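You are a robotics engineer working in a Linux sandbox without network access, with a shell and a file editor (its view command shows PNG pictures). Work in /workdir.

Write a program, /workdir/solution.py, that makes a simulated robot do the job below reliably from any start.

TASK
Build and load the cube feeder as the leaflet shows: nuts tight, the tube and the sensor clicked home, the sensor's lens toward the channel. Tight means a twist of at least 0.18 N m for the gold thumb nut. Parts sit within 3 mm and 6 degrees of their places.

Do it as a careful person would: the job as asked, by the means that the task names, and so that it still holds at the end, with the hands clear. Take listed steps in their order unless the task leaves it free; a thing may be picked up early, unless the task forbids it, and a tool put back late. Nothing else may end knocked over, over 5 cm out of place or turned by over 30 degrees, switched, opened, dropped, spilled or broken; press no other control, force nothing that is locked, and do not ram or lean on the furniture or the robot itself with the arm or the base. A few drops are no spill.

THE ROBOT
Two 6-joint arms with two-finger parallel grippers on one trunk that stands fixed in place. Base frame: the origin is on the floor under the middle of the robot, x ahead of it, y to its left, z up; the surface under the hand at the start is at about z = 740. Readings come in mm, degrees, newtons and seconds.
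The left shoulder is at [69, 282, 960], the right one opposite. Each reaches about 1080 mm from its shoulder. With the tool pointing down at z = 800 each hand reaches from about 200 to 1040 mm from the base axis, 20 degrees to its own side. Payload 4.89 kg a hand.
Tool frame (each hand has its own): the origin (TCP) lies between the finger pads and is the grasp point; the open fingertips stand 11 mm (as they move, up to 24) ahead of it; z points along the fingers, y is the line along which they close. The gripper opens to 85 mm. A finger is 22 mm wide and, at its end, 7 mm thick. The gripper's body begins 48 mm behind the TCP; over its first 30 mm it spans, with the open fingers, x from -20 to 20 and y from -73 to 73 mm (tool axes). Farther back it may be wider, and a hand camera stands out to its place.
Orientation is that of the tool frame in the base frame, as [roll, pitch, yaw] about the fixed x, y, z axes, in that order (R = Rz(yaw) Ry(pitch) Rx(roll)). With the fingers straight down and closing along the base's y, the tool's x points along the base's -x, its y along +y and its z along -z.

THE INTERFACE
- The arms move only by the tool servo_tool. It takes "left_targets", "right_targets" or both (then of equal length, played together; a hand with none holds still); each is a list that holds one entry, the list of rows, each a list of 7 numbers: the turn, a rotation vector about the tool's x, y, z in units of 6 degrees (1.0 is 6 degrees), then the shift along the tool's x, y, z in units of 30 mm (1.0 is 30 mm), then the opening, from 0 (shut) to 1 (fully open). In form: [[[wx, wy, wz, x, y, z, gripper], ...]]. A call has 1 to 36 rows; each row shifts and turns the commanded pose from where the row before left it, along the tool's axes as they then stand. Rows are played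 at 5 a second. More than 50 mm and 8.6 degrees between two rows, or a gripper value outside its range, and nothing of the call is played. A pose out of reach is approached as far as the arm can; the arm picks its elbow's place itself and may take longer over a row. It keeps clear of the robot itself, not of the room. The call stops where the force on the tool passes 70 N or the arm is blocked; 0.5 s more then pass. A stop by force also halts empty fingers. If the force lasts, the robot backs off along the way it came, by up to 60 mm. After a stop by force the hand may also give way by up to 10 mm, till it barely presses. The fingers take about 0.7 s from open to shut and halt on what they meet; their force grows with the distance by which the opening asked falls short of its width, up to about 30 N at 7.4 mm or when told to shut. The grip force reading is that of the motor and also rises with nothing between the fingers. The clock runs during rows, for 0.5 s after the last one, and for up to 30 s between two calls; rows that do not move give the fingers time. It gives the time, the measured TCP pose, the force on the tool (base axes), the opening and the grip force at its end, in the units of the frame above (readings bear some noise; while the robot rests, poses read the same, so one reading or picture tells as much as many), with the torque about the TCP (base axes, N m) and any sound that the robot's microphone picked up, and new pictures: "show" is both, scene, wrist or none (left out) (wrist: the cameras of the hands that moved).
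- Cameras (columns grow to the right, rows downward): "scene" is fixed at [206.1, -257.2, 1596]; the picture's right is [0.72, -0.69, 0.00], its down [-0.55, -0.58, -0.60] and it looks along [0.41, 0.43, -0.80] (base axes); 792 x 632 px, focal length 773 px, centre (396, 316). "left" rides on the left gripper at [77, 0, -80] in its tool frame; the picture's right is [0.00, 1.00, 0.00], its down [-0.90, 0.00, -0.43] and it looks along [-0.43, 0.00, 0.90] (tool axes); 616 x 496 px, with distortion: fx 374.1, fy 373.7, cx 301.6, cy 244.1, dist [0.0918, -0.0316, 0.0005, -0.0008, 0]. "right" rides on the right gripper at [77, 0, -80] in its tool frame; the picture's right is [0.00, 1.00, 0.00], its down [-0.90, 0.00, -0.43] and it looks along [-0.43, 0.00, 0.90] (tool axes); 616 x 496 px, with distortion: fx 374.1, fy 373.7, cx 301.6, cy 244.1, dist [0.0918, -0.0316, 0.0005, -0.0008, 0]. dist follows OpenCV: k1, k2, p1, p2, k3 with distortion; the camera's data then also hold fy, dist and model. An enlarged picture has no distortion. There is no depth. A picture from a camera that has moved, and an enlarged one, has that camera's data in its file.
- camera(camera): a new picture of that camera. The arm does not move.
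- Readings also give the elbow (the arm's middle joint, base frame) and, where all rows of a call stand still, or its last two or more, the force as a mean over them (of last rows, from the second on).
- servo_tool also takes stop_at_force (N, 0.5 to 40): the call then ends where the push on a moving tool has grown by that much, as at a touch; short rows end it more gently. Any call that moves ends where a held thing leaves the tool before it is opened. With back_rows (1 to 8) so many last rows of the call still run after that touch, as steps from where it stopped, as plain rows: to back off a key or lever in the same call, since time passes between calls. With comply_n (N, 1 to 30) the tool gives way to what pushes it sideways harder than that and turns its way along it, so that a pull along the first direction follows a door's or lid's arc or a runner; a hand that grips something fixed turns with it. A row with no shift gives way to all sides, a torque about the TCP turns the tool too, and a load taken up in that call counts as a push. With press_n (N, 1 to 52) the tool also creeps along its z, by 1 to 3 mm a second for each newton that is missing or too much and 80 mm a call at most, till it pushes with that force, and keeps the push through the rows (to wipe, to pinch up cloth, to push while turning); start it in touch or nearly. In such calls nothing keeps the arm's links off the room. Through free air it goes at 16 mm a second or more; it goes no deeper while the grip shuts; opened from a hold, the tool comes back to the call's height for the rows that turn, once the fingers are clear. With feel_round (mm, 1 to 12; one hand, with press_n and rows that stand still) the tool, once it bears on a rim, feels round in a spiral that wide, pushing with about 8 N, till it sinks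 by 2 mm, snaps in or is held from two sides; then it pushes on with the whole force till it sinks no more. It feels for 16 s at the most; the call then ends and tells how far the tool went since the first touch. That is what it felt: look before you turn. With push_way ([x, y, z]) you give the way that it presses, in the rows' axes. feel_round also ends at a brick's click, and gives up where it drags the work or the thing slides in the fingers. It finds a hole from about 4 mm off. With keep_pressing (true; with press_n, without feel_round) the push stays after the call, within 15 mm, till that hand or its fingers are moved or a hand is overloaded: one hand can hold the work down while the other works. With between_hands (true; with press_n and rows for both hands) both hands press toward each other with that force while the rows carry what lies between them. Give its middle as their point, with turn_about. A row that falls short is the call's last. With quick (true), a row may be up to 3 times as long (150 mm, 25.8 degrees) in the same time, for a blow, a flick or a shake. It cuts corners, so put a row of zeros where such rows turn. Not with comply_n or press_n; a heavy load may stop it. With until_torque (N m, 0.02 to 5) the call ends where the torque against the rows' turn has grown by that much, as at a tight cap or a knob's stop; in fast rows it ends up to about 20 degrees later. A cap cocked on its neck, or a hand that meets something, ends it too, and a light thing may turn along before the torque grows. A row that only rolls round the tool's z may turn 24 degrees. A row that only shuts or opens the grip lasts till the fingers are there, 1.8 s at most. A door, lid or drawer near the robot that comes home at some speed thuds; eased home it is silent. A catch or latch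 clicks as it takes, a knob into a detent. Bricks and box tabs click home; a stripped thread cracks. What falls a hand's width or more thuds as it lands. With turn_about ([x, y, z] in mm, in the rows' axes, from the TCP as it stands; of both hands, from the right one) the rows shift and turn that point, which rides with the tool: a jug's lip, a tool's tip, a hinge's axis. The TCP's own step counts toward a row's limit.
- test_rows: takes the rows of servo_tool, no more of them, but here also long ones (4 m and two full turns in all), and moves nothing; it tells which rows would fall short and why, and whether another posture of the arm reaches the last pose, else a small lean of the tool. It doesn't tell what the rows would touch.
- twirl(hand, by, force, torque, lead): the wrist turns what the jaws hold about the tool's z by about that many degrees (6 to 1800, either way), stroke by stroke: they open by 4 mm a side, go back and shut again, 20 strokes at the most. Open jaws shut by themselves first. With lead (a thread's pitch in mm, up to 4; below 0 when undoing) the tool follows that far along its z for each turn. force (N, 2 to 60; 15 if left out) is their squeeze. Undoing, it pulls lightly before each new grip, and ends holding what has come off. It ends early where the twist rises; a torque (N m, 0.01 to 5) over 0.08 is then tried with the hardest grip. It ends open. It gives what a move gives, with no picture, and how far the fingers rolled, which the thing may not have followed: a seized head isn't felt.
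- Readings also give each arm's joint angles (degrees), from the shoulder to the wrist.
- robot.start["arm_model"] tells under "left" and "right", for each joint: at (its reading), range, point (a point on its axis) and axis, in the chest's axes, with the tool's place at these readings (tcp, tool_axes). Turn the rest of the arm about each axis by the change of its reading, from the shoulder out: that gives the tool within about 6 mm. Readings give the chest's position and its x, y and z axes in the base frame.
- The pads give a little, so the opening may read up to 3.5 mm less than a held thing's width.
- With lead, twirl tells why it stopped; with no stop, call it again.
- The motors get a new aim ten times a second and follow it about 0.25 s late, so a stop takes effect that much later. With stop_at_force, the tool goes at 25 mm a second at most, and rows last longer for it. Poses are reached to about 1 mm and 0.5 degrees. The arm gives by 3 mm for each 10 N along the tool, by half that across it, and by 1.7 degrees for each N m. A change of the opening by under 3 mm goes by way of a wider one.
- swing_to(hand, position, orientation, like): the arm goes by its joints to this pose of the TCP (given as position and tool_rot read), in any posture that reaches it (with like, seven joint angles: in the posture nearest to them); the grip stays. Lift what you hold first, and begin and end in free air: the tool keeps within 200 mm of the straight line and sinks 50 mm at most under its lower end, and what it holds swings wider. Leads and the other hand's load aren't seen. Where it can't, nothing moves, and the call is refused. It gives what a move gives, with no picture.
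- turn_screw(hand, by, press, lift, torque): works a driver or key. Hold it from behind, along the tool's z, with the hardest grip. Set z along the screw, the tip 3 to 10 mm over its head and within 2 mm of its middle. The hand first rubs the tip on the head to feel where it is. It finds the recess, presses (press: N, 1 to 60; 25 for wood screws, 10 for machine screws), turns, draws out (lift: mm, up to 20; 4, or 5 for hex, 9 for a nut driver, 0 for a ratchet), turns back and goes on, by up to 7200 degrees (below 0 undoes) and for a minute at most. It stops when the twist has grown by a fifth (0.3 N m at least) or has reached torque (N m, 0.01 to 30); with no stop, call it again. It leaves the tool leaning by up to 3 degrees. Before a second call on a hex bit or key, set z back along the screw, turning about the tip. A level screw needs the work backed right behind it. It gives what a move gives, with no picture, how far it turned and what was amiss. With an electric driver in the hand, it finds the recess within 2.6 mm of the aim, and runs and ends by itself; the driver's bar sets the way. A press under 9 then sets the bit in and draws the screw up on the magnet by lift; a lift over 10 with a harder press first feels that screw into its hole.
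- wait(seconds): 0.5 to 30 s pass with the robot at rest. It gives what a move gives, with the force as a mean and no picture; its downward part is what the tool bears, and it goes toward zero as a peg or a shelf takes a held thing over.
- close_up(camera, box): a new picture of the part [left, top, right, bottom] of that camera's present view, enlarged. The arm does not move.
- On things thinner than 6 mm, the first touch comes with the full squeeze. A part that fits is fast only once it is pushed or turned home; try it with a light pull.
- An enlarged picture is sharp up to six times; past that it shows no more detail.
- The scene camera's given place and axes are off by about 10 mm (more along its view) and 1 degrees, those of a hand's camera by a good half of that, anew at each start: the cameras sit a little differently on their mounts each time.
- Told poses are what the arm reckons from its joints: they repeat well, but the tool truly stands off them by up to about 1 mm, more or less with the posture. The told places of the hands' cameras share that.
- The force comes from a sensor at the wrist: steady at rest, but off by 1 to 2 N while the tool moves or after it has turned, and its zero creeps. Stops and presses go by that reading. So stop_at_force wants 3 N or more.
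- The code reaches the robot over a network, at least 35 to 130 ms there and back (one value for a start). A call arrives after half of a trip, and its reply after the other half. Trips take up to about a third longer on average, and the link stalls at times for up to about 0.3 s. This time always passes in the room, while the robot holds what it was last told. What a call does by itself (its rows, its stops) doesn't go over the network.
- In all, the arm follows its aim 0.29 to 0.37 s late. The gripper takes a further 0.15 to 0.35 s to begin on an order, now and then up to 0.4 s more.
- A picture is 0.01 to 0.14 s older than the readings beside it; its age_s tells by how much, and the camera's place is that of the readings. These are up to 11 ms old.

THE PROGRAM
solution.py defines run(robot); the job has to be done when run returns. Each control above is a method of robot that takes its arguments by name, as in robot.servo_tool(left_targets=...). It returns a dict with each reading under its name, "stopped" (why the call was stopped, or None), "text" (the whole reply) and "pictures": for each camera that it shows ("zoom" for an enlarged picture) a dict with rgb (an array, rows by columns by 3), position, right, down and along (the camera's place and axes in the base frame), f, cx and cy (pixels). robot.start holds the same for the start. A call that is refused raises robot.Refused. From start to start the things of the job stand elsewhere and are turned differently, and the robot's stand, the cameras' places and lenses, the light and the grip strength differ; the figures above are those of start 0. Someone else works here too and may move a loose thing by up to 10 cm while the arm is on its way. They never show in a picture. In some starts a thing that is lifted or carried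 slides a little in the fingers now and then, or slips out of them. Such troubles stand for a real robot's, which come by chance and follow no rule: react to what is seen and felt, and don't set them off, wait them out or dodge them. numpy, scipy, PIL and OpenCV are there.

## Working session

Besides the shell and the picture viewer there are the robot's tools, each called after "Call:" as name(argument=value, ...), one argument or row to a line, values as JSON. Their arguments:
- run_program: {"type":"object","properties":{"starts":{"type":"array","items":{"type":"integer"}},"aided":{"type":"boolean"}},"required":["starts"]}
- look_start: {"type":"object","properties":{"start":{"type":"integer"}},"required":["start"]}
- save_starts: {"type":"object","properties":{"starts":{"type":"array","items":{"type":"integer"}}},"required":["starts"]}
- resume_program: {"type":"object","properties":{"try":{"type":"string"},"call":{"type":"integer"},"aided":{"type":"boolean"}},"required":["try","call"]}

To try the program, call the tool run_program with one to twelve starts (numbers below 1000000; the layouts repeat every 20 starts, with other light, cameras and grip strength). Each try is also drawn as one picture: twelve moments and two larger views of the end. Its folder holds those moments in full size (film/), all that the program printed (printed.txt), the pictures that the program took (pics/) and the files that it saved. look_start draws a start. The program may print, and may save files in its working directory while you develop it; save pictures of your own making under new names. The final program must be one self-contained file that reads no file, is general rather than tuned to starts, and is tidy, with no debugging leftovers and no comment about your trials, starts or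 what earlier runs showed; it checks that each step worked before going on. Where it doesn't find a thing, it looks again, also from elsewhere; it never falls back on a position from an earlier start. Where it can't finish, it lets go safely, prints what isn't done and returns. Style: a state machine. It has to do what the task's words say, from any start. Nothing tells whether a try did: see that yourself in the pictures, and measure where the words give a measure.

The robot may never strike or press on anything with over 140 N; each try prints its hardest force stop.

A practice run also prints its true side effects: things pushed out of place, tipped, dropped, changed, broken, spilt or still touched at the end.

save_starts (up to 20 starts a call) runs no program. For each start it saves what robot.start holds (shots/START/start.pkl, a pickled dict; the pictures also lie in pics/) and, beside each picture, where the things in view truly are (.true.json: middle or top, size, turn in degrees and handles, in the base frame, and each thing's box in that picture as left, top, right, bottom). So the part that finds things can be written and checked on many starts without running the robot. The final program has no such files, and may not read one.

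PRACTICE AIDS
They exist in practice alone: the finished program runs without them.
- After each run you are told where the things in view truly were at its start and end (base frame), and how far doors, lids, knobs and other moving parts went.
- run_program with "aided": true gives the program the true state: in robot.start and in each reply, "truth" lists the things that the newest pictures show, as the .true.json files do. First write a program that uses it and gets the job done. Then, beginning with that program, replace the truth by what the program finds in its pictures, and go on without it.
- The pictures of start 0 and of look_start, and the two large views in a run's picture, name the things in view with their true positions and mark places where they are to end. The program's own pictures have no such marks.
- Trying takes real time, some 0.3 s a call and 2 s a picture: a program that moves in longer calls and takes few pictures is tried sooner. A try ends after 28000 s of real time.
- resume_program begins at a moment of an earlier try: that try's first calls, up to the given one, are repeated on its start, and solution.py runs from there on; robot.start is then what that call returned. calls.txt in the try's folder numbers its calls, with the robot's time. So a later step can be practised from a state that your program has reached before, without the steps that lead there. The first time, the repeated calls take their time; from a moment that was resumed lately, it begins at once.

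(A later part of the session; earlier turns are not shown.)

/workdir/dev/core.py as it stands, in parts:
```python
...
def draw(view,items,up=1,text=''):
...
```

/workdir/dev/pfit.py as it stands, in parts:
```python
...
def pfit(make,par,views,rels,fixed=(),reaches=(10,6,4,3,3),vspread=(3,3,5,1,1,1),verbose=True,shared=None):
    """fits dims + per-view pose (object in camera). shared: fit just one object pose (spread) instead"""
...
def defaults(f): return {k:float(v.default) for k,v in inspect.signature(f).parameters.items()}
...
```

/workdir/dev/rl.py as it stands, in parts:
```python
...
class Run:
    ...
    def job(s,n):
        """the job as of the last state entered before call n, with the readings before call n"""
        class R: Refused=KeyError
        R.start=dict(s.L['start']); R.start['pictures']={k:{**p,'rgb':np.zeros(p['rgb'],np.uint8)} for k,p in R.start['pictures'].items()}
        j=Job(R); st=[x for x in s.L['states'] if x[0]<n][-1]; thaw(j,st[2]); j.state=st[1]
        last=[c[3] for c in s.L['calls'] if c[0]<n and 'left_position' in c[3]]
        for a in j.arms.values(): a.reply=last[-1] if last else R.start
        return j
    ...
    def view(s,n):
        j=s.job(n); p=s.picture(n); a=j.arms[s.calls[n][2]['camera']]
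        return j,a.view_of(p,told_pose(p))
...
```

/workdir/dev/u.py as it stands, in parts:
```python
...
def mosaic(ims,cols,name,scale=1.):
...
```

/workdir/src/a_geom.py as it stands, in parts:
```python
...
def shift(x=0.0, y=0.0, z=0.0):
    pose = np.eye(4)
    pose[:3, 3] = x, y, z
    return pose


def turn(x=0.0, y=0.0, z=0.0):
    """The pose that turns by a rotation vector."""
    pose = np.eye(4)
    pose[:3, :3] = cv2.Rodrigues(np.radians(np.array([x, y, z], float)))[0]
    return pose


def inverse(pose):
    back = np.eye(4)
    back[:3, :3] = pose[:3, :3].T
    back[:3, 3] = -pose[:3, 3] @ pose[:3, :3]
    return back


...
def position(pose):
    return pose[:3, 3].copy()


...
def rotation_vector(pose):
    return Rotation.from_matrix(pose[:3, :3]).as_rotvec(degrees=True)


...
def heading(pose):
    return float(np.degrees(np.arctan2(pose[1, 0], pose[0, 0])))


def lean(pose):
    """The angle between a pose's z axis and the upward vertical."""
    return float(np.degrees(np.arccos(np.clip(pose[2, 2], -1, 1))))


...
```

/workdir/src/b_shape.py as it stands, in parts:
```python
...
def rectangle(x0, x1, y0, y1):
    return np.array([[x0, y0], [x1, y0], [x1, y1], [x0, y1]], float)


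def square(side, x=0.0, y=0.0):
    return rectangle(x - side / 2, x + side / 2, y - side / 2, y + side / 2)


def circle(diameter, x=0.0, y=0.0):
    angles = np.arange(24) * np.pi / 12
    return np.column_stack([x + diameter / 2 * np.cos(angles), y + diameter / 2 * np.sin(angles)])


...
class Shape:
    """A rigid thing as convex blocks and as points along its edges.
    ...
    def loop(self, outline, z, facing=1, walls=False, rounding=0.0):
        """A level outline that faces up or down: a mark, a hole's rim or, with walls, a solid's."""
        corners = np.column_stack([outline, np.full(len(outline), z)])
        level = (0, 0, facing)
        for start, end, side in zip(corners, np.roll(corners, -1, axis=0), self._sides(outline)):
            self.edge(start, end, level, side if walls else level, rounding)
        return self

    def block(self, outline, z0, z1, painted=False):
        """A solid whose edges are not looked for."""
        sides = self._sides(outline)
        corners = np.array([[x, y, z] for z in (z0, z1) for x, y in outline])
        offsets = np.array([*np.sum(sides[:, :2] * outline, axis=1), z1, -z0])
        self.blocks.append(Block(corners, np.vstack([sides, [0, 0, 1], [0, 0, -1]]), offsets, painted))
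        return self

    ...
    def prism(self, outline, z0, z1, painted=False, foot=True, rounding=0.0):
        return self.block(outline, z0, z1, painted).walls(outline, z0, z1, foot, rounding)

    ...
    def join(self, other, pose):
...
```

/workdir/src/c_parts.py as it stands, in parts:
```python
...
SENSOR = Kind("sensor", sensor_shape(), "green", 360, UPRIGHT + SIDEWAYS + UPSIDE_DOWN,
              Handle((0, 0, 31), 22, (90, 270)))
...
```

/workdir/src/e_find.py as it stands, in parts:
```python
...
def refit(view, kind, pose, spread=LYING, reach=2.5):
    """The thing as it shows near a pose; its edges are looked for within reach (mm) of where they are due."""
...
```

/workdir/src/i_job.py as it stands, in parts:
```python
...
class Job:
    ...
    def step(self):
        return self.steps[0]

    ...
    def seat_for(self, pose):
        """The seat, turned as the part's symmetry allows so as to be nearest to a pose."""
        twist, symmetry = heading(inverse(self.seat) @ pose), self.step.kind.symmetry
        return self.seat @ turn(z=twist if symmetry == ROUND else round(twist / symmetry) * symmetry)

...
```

```bash
cd /workdir/dev && cat > t6.py <<'E'
from rl import *
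from pfit import pfit, defaults
r=Run('010*')
def sensor(hx=11,y0=-12,y1=12,z0=14,z1=44,rd=2,peg=11.6,ta=-8.5,tw=6.8,tb=7,tz=44.1,ld=10,lz=30,ll=2):
    shape = Shape(1.5).prism(square(peg), 0, z0).prism(rectangle(-hx, hx, y0, y1), z0, z1, painted=True, rounding=rd)
    triangle = np.array([(0, ta), (tw, tb), (-tw, tb)])
    shape.loop(triangle, tz).block(triangle, 44, tz)
    return shape.join(Shape(1.5).prism(circle(ld), 0, ll), shift(0, y0, lz) @ turn(x=90))
views=[];rels=[]
for n in (88,91,93,95,97,105):
    j,v=r.view(n); k=j.step.kind
    pose=j.arm.pose@j.held if j.held is not None else j.seat_for(j.part.pose) if j.state=='VERIFY' else j.part.pose
    t=refit(v,k,pose,(2,2,2,2,2,2)); views.append(v); rels.append(inverse(v.pose)@t.pose)
par,rl=pfit(sensor,defaults(sensor),views,rels,fixed=('hx','z1','tz'),reaches=(6,4,3,3,2,2),vspread=(3,3,3,1,1,1))
for v,q in zip(views,rl): T=v.pose@q; print(position(T),lean(T),heading(T))
# shared upright pose
j=r.job(88); T=refit(views[1],SENSOR,j.part.pose).pose
par2,rl2=pfit(sensor,defaults(sensor),views[:2],[inverse(v.pose)@T for v in views[:2]],fixed=('z1','tz'),reaches=(6,4,3,3,2,2),shared=(3,3,3,0,0,3))
print(position(views[0].pose@rl2[0]))
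mosaic([draw(v,[(sensor(**par),v.pose@q)]) for v,q in zip(views,rl)],3,'a',1)
E
rm -f ../pics/a.png; python t6.py
```

```text
{'hx': 11.0, 'y0': -12.2, 'y1': 11.17, 'z0': 13.69, 'z1': 44.0, 'rd': 1.57, 'peg': 11.65, 'ta': -9.19, 'tw': 6.96, 'tb': 6.92, 'tz': 44.1, 'ld': 9.73, 'lz': 29.82, 'll': 3.19} med 0.18
[680.    436.702 738.801] 0.9899423745799603 -126.85647974783002
[679.847 436.71  739.687] 1.1815244826912525 -126.94092105262392
[680.111 436.725 739.457] 1.3744371730194094 -126.87945929777642
[679.289 436.689 764.342] 1.2561913126466004 -126.86540545926383
[745.15   84.842 776.851] 0.8910847572405012 -89.55756567470286
[743.874  84.266 749.776] 1.2654008158007304 -89.96872659238699
{'hx': 10.89, 'y0': -12.3, 'y1': 11.47, 'z0': 13.91, 'z1': 44.0, 'rd': 2.28, 'peg': 11.57, 'ta': -8.67, 'tw': 6.86, 'tb': 6.95, 'tz': 44.1, 'ld': 9.46, 'lz': 30.53, 'll': 2.81} med 0.21
[679.245 437.082 740.93 ]
```

View /workdir/pics/a.png

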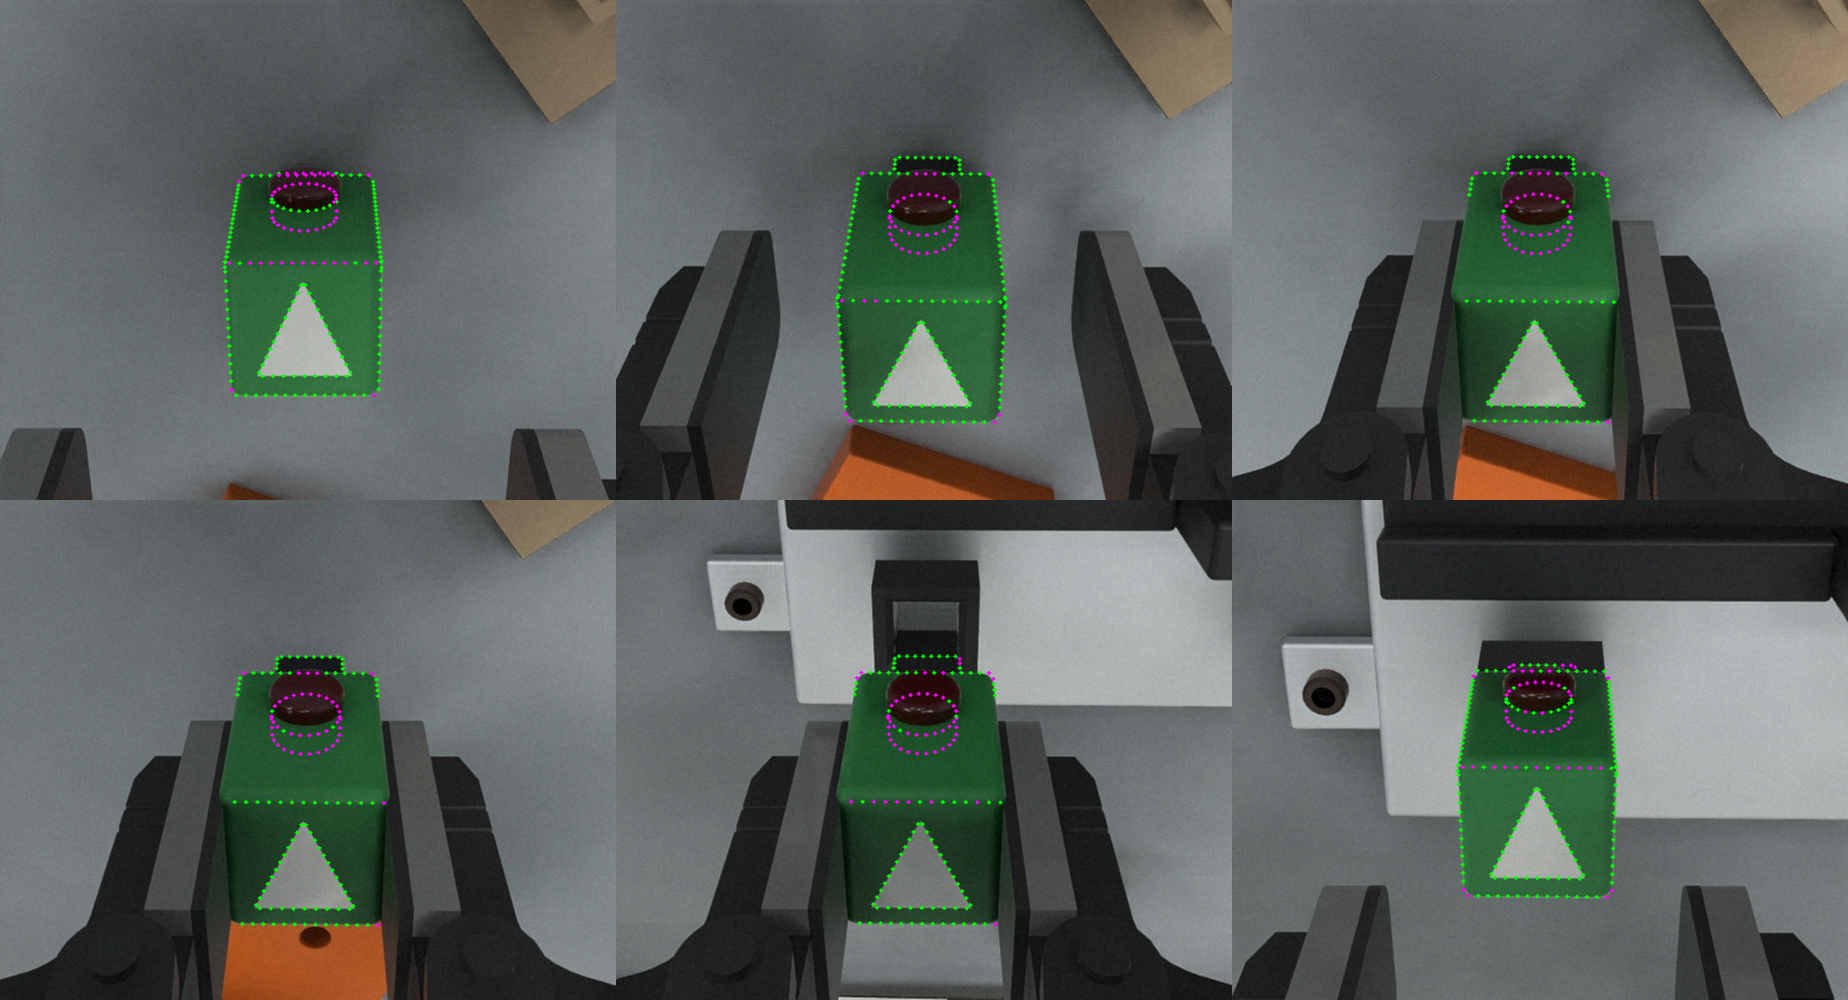

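```bash
cd /workdir/dev && cat >> t6.py <<'E'
print('---')
p0={**defaults(sensor),'lz':24.5,'ld':11.5,'ll':2.5}
par2,rl2=pfit(sensor,p0,views[:2],[inverse(v.pose)@T for v in views[:2]],fixed=('z1','hx','y0','y1'),reaches=(8,6,4,3,3,2,2),shared=(3,3,3,0,0,3))
print(position(views[0].pose@rl2[0]))
par,rl=pfit(sensor,par2,views,rels,fixed=('hx','z1','y0','y1'),reaches=(8,6,4,3,3,2,2),vspread=(3,3,3,1,1,1))
for v,q in zip(views,rl): T=v.pose@q; print(position(T),lean(T),heading(T))
par,rl=pfit(sensor,par2,views,rels,fixed=('hx','z1'),reaches=(8,6,4,3,3,2,2),vspread=(3,3,3,1,1,1))
for v,q in zip(views,rl): T=v.pose@q; print(position(T),lean(T),heading(T))
mosaic([draw(v,[(sensor(**par),v.pose@q)])[100:450,150:450] for v,q in zip(views,rl)],3,'a',1.5)
E
rm -f ../pics/a.png; python t6.py | sed -n '/---/,$p'
```

```text
---
{'hx': 11.0, 'y0': -12.0, 'y1': 12.0, 'z0': 13.2, 'z1': 44.0, 'rd': 2.99, 'peg': 11.24, 'ta': -8.34, 'tw': 6.85, 'tb': 7.22, 'tz': 43.71, 'ld': 10.89, 'lz': 23.64, 'll': 2.23} med 0.29
[679.021 437.219 741.057]
{'hx': 11.0, 'y0': -12.0, 'y1': 12.0, 'z0': 14.0, 'z1': 44.0, 'rd': 2.36, 'peg': 11.23, 'ta': -8.34, 'tw': 6.85, 'tb': 7.22, 'tz': 43.71, 'ld': 10.87, 'lz': 23.47, 'll': 2.19} med 0.26
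[679.184 437.267 739.456] 1.2139381624591525 -126.90146532915837
[678.566 437.638 740.395] 2.010167874328366 -126.97112704419281
[678.795 437.716 740.227] 2.187147967845681 -127.00288130856691
[677.985 437.573 765.124] 1.9642007167265063 -126.9694623904558
[744.583  84.705 777.144] 1.0969062960307114 -89.94038902980046
[744.052  84.202 750.659] 0.8840237665962273 -90.11833506594787
{'hx': 11.0, 'y0': -12.62, 'y1': 10.84, 'z0': 14.18, 'z1': 44.0, 'rd': 1.09, 'peg': 11.72, 'ta': -8.34, 'tw': 6.85, 'tb': 7.22, 'tz': 43.71, 'ld': 11.07, 'lz': 23.02, 'll': 2.24} med 0.21
[680.597 436.203 738.05 ] 0.7601598014990725 -126.89862614004446
[680.104 436.459 739.121] 1.8046887151866349 -126.96317980721085
[680.411 436.509 738.856] 1.9917983395255283 -126.91964132584035
[679.583 436.47  763.79 ] 1.8473355248215735 -126.80746631303028
[746.231  84.817 776.039] 0.9699908219624049 -89.5514927107053
[745.726  84.239 749.084] 0.7705148329941297 -89.94374644820532
```

```bash
cd /workdir/dev && cat > t7.py <<'E'
from rl import *
r=Run('010*')
def P(rep,h):
    ro,pi,ya=rep[h+'_tool_rot']; return shift(*rep[h+'_position'])@turn(z=ya)@turn(y=pi)@turn(x=ro)
h='left'
cmd=P(r.L['start'],h)
for n,name,a,rep in r.L['calls']:
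    if name=='servo_tool' and h+'_targets' in a:
        for row in a[h+'_targets'][0]:
            cmd=cmd@shift(*np.array(row[3:6])*30)@turn(*np.array(row[:3])*6)
        m=P(rep,h)
        if n>60 and n<190: print(n,np.round(position(m)-position(cmd),1),np.round(rotation_vector(m@inverse(cmd)),1),'S' if rep['stopped'] else '',[k for k in a if 'targ' not in k][:1],rep[h+'_joint angles'])
E
python t7.py
```

```text
61 [-1.   0.7 -0.8] [ 0.1  0.1 -0.2]  [] [0.6, 15.8, 0.0, 118.5, 134.4, 90.1, -47.9]
64 [-0.7  1.3 -0.6] [-0.3 -0.   0.1]  [] [3.4, 20.9, 0.0, 110.9, 132.0, 89.7, -41.7]
67 [-0.8  0.5 -0.3] [-0.  -0.1  0.1]  [] [3.9, 22.7, 0.0, 111.5, 134.2, 90.3, -41.3]
68 [-0.3  0.4  0.1] [-0.1  0.3  0. ]  ['stop_at_force'] [3.6, 26.9, 0.0, 112.6, 139.1, 89.9, -41.5]
70 [-0.3  0.4  0.2] [-0.1  0.3  0. ]  [] [3.6, 26.9, 0.0, 112.6, 139.1, 89.9, -41.5]
72 [-0.3  0.4 -0. ] [-0.1  0.3  0. ]  [] [3.6, 24.2, 0.0, 111.8, 135.6, 89.9, -41.5]
74 [-0.1  0.9 -0.3] [ 0.1  0.1 -0.2]  [] [4.3, 32.1, 0.0, 91.9, 123.3, 89.4, 33.8]
77 [ 0.6  0.8 -0.3] [ 0.1  0.  -0. ]  [] [4.3, 32.9, 0.0, 91.8, 123.7, 89.1, 32.7]
78 [ 0.6  1.3 -0.6] [0.  0.  0.2]  [] [4.2, 32.8, 0.0, 92.0, 123.8, 89.1, 32.7]
79 [-0.4  1.  -0.2] [ 0.  -0.  -0.1]  [] [4.3, 32.7, 0.0, 92.0, 123.7, 89.1, 32.2]
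80 [0.2 0.6 0.2] [ 0.  -0.   0.2]  [] [4.3, 32.8, 0.0, 91.8, 123.6, 89.1, 32.7]
81 [0.6 0.3 0.7] [-0.  -0.   0.4]  ['stop_at_force'] [4.3, 35.2, 0.0, 93.1, 127.4, 89.2, 32.8]
82 [ 0.3  0.2 -0.9] [-0.  -0.  -0.1]  [] [4.3, 35.4, 0.0, 93.2, 127.6, 89.2, 32.3]
83 [ 0.   0.2 -0.6] [ 0.  -0.1 -0.1]  [] [4.2, 31.1, 0.0, 90.7, 120.8, 89.2, 32.2]
86 [-0.1  0.1 -1.1] [-0.2  0.1  0.1]  [] [-14.2, 28.5, 0.0, 101.0, 129.1, 89.9, -51.6]
89 [ 0.1 -0.2 -1.1] [0.1 0.1 0. ]  [] [-14.0, 29.9, 0.0, 101.8, 131.8, 90.2, -50.9]
90 [ 0.7 -0.  -0.7] [-0.1  0.4  0. ]  ['stop_at_force'] [-14.1, 33.7, 0.0, 102.6, 136.0, 89.9, -51.0]
92 [ 0.7 -0.1 -0.6] [-0.1  0.4 -0.1]  [] [-14.1, 33.7, 0.0, 102.6, 136.0, 89.9, -51.0]
94 [ 0.3 -0.3 -1.1] [-0.1  0.4 -0.1]  [] [-14.1, 31.3, 0.0, 102.0, 132.9, 89.9, -51.0]
96 [ 0.8  0.  -1. ] [-0.3  0.2 -0.1]  [] [16.0, 45.2, 0.0, 75.0, 122.2, 90.1, 16.1]
99 [ 0.5  0.2 -0.3] [-0.1  0.2  0.2]  [] [16.1, 46.2, 0.0, 74.4, 121.4, 90.2, 16.6]
100 [ 1.3  0.1 -0. ] [0.2 0.5 0.1]  ['stop_at_force'] [16.0, 47.5, 0.0, 74.5, 122.7, 90.1, 16.1]
101 [ 1.5 -0.2 -0.7] [0.1 0.3 0.1]  ['press_n'] [16.0, 47.6, 0.0, 74.5, 123.0, 90.1, 16.2]
102 [ 1.7 -0.2 -0.7] [0.1 0.5 0.1]  [] [16.0, 47.6, 0.0, 74.4, 122.7, 90.0, 16.2]
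103 [  0.9  -0.  -10.4] [-0.2  0.2  0.1]  [] [16.0, 44.1, 0.0, 73.7, 118.9, 89.8, 16.1]
106 [  0.6   0.1 -10.8] [-0.2  0.3 -0.1]  [] [-4.2, 40.6, 0.0, 81.9, 122.4, 90.0, -65.6]
109 [  0.5  -0.  -11.4] [-0.1  0.4 -0.3]  [] [-4.1, 41.9, 0.0, 82.5, 124.4, 90.0, -65.5]
110 [  0.5  -0.2 -11.2] [-0.1  0.4  0.1]  ['stop_at_force'] [-4.1, 45.0, 0.0, 83.5, 128.4, 90.0, -65.0]
112 [  0.5  -0.1 -11.1] [-0.1  0.6  0.1]  [] [-4.1, 45.0, 0.0, 83.5, 128.4, 90.0, -65.0]
114 [  0.8   0.1 -10.9] [-0.1  0.6  0.1]  [] [-4.1, 42.9, 0.0, 82.8, 125.7, 90.0, -65.0]
116 [ 1.1 -0.  -9.6] [-0.2  0.3 -0.1]  [] [11.0, 34.9, 0.0, 87.9, 123.0, 89.8, 11.3]
119 [ 0.5  0.4 -9.5] [-0.2  0.2 -0.1]  [] [11.0, 35.7, 0.0, 88.6, 124.4, 89.8, 11.2]
120 [ 0.7 -0.  -9.4] [-0.2  0.1 -0.1]  [] [11.0, 35.8, 0.0, 88.4, 124.3, 89.8, 11.2]
121 [ 1.  -0.5 -9.3] [-0.3  0.  -0.2]  [] [11.0, 35.8, 0.0, 88.4, 124.3, 89.8, 11.2]
122 [ 1.2  0.6 -9.6] [ 0.1  0.2 -0.2]  [] [11.0, 35.9, 0.0, 88.1, 123.7, 90.1, 11.2]
123 [ 1.2 -0.5 -9.2] [ 0.1  0.2 -0.2] S ['stop_at_force'] [11.1, 37.6, 0.0, 89.2, 126.9, 89.8, 11.3]
124 [ 1.2 -0.6 -9.1] [ 0.1  0.2 -0.2]  [] [11.1, 37.6, 0.0, 89.2, 126.9, 89.8, 11.3]
125 [ 1.3 -0.9 -8.7] [ 0.1  0.2 -0.2]  [] [11.1, 33.5, 0.0, 86.8, 120.4, 89.8, 11.3]
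128 [ 2.6 -0.7 -7.9] [-0.1  0.2  0. ]  [] [-26.6, -11.2, 0.0, 112.3, 101.0, 89.8, -26.4]
154 [ 2.5 -0.3 -8. ] [-0.   0.1 -0.1]  [] [5.0, 47.7, 0.0, 69.6, 117.4, 90.1, 0.3]
157 [ 2.4  0.1 -7.7] [-0.  -0.  -0.1]  [] [5.0, 44.3, 0.0, 66.9, 111.4, 90.1, 0.3]
158 [ 2.4 -0.1 -7.9] [-0.   0.2  0. ]  [] [5.1, 38.4, 0.0, 60.1, 98.3, 90.0, 5.2]
161 [ 2.   0.2 -8.4] [-0.   0.1  0.1]  [] [5.2, 47.8, 0.0, 69.6, 117.4, 90.1, 12.7]
164 [ 1.8 -0.6 -8.3] [-0.   0.1 -0.1]  [] [5.2, 48.8, 0.0, 70.2, 119.1, 90.1, 21.6]
165 [ 1.9 -0.5 -8.2] [0.1 0.1 0.2]  ['stop_at_force'] [5.2, 51.7, 0.0, 71.1, 122.8, 90.0, 22.0]
167 [ 2.  -0.5 -7.9] [0.1 0.1 0.2]  [] [5.2, 51.7, 0.0, 71.1, 122.7, 90.1, 22.1]
169 [ 1.8 -0.4 -8.2] [0.1 0.1 0.2]  [] [5.2, 49.8, 0.0, 70.5, 120.3, 90.0, 22.0]
171 [ 1.5 -0.5 -7.9] [-0.1  0.2  0.1]  [] [10.2, 41.2, 0.0, 77.7, 119.2, 90.0, 19.1]
174 [ 2.4 -0.3 -8.1] [-0.2  0.2  0.1]  [] [10.2, 42.1, 0.0, 77.8, 120.2, 90.0, 19.2]
175 [ 2.2 -0.6 -7.2] [-0.3  0.2  0.1]  [] [10.3, 42.0, 0.0, 77.8, 120.2, 90.0, 19.2]
176 [ 1.5 -0.5 -7.4] [-0.5  0.1  0.1]  [] [10.2, 42.0, 0.0, 78.1, 120.4, 90.0, 19.2]
177 [ 2.2 -0.4 -7.8] [0.1 0.1 0.1]  [] [10.4, 42.3, 0.0, 77.5, 120.0, 90.7, 19.4]
178 [ 2.5 -0.4 -1.7] [0.  0.1 0.1] S ['stop_at_force'] [10.2, 42.8, 0.0, 78.2, 121.4, 90.0, 19.2]
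179 [ 2.1 -0.3 -2.1] [-0.2  0.2  0.2]  [] [10.0, 43.0, 0.0, 77.7, 120.6, 89.5, -100.9]
180 [ 2.1 -0.3 -2.1] [-0.1  0.1  0.2]  [] [10.1, 43.0, 0.0, 77.7, 120.5, 89.6, -100.9]
181 [ 2.  -0.1 -1.4] [-0.1  0.1  0.2]  [] [10.2, 43.0, 0.0, 77.9, 120.9, 90.0, -100.7]
186 [ 0.9  0.8 -7.1] [-1.4  0.1 67. ]  [] [9.8, 39.2, 0.0, 76.8, 116.8, 89.1, -34.3]
189 [-456.3  -49.7  -17.5] [-1.5  0.2 67.2]  [] [-26.7, -11.3, 0.0, 112.5, 101.1, 89.9, -26.5]
```

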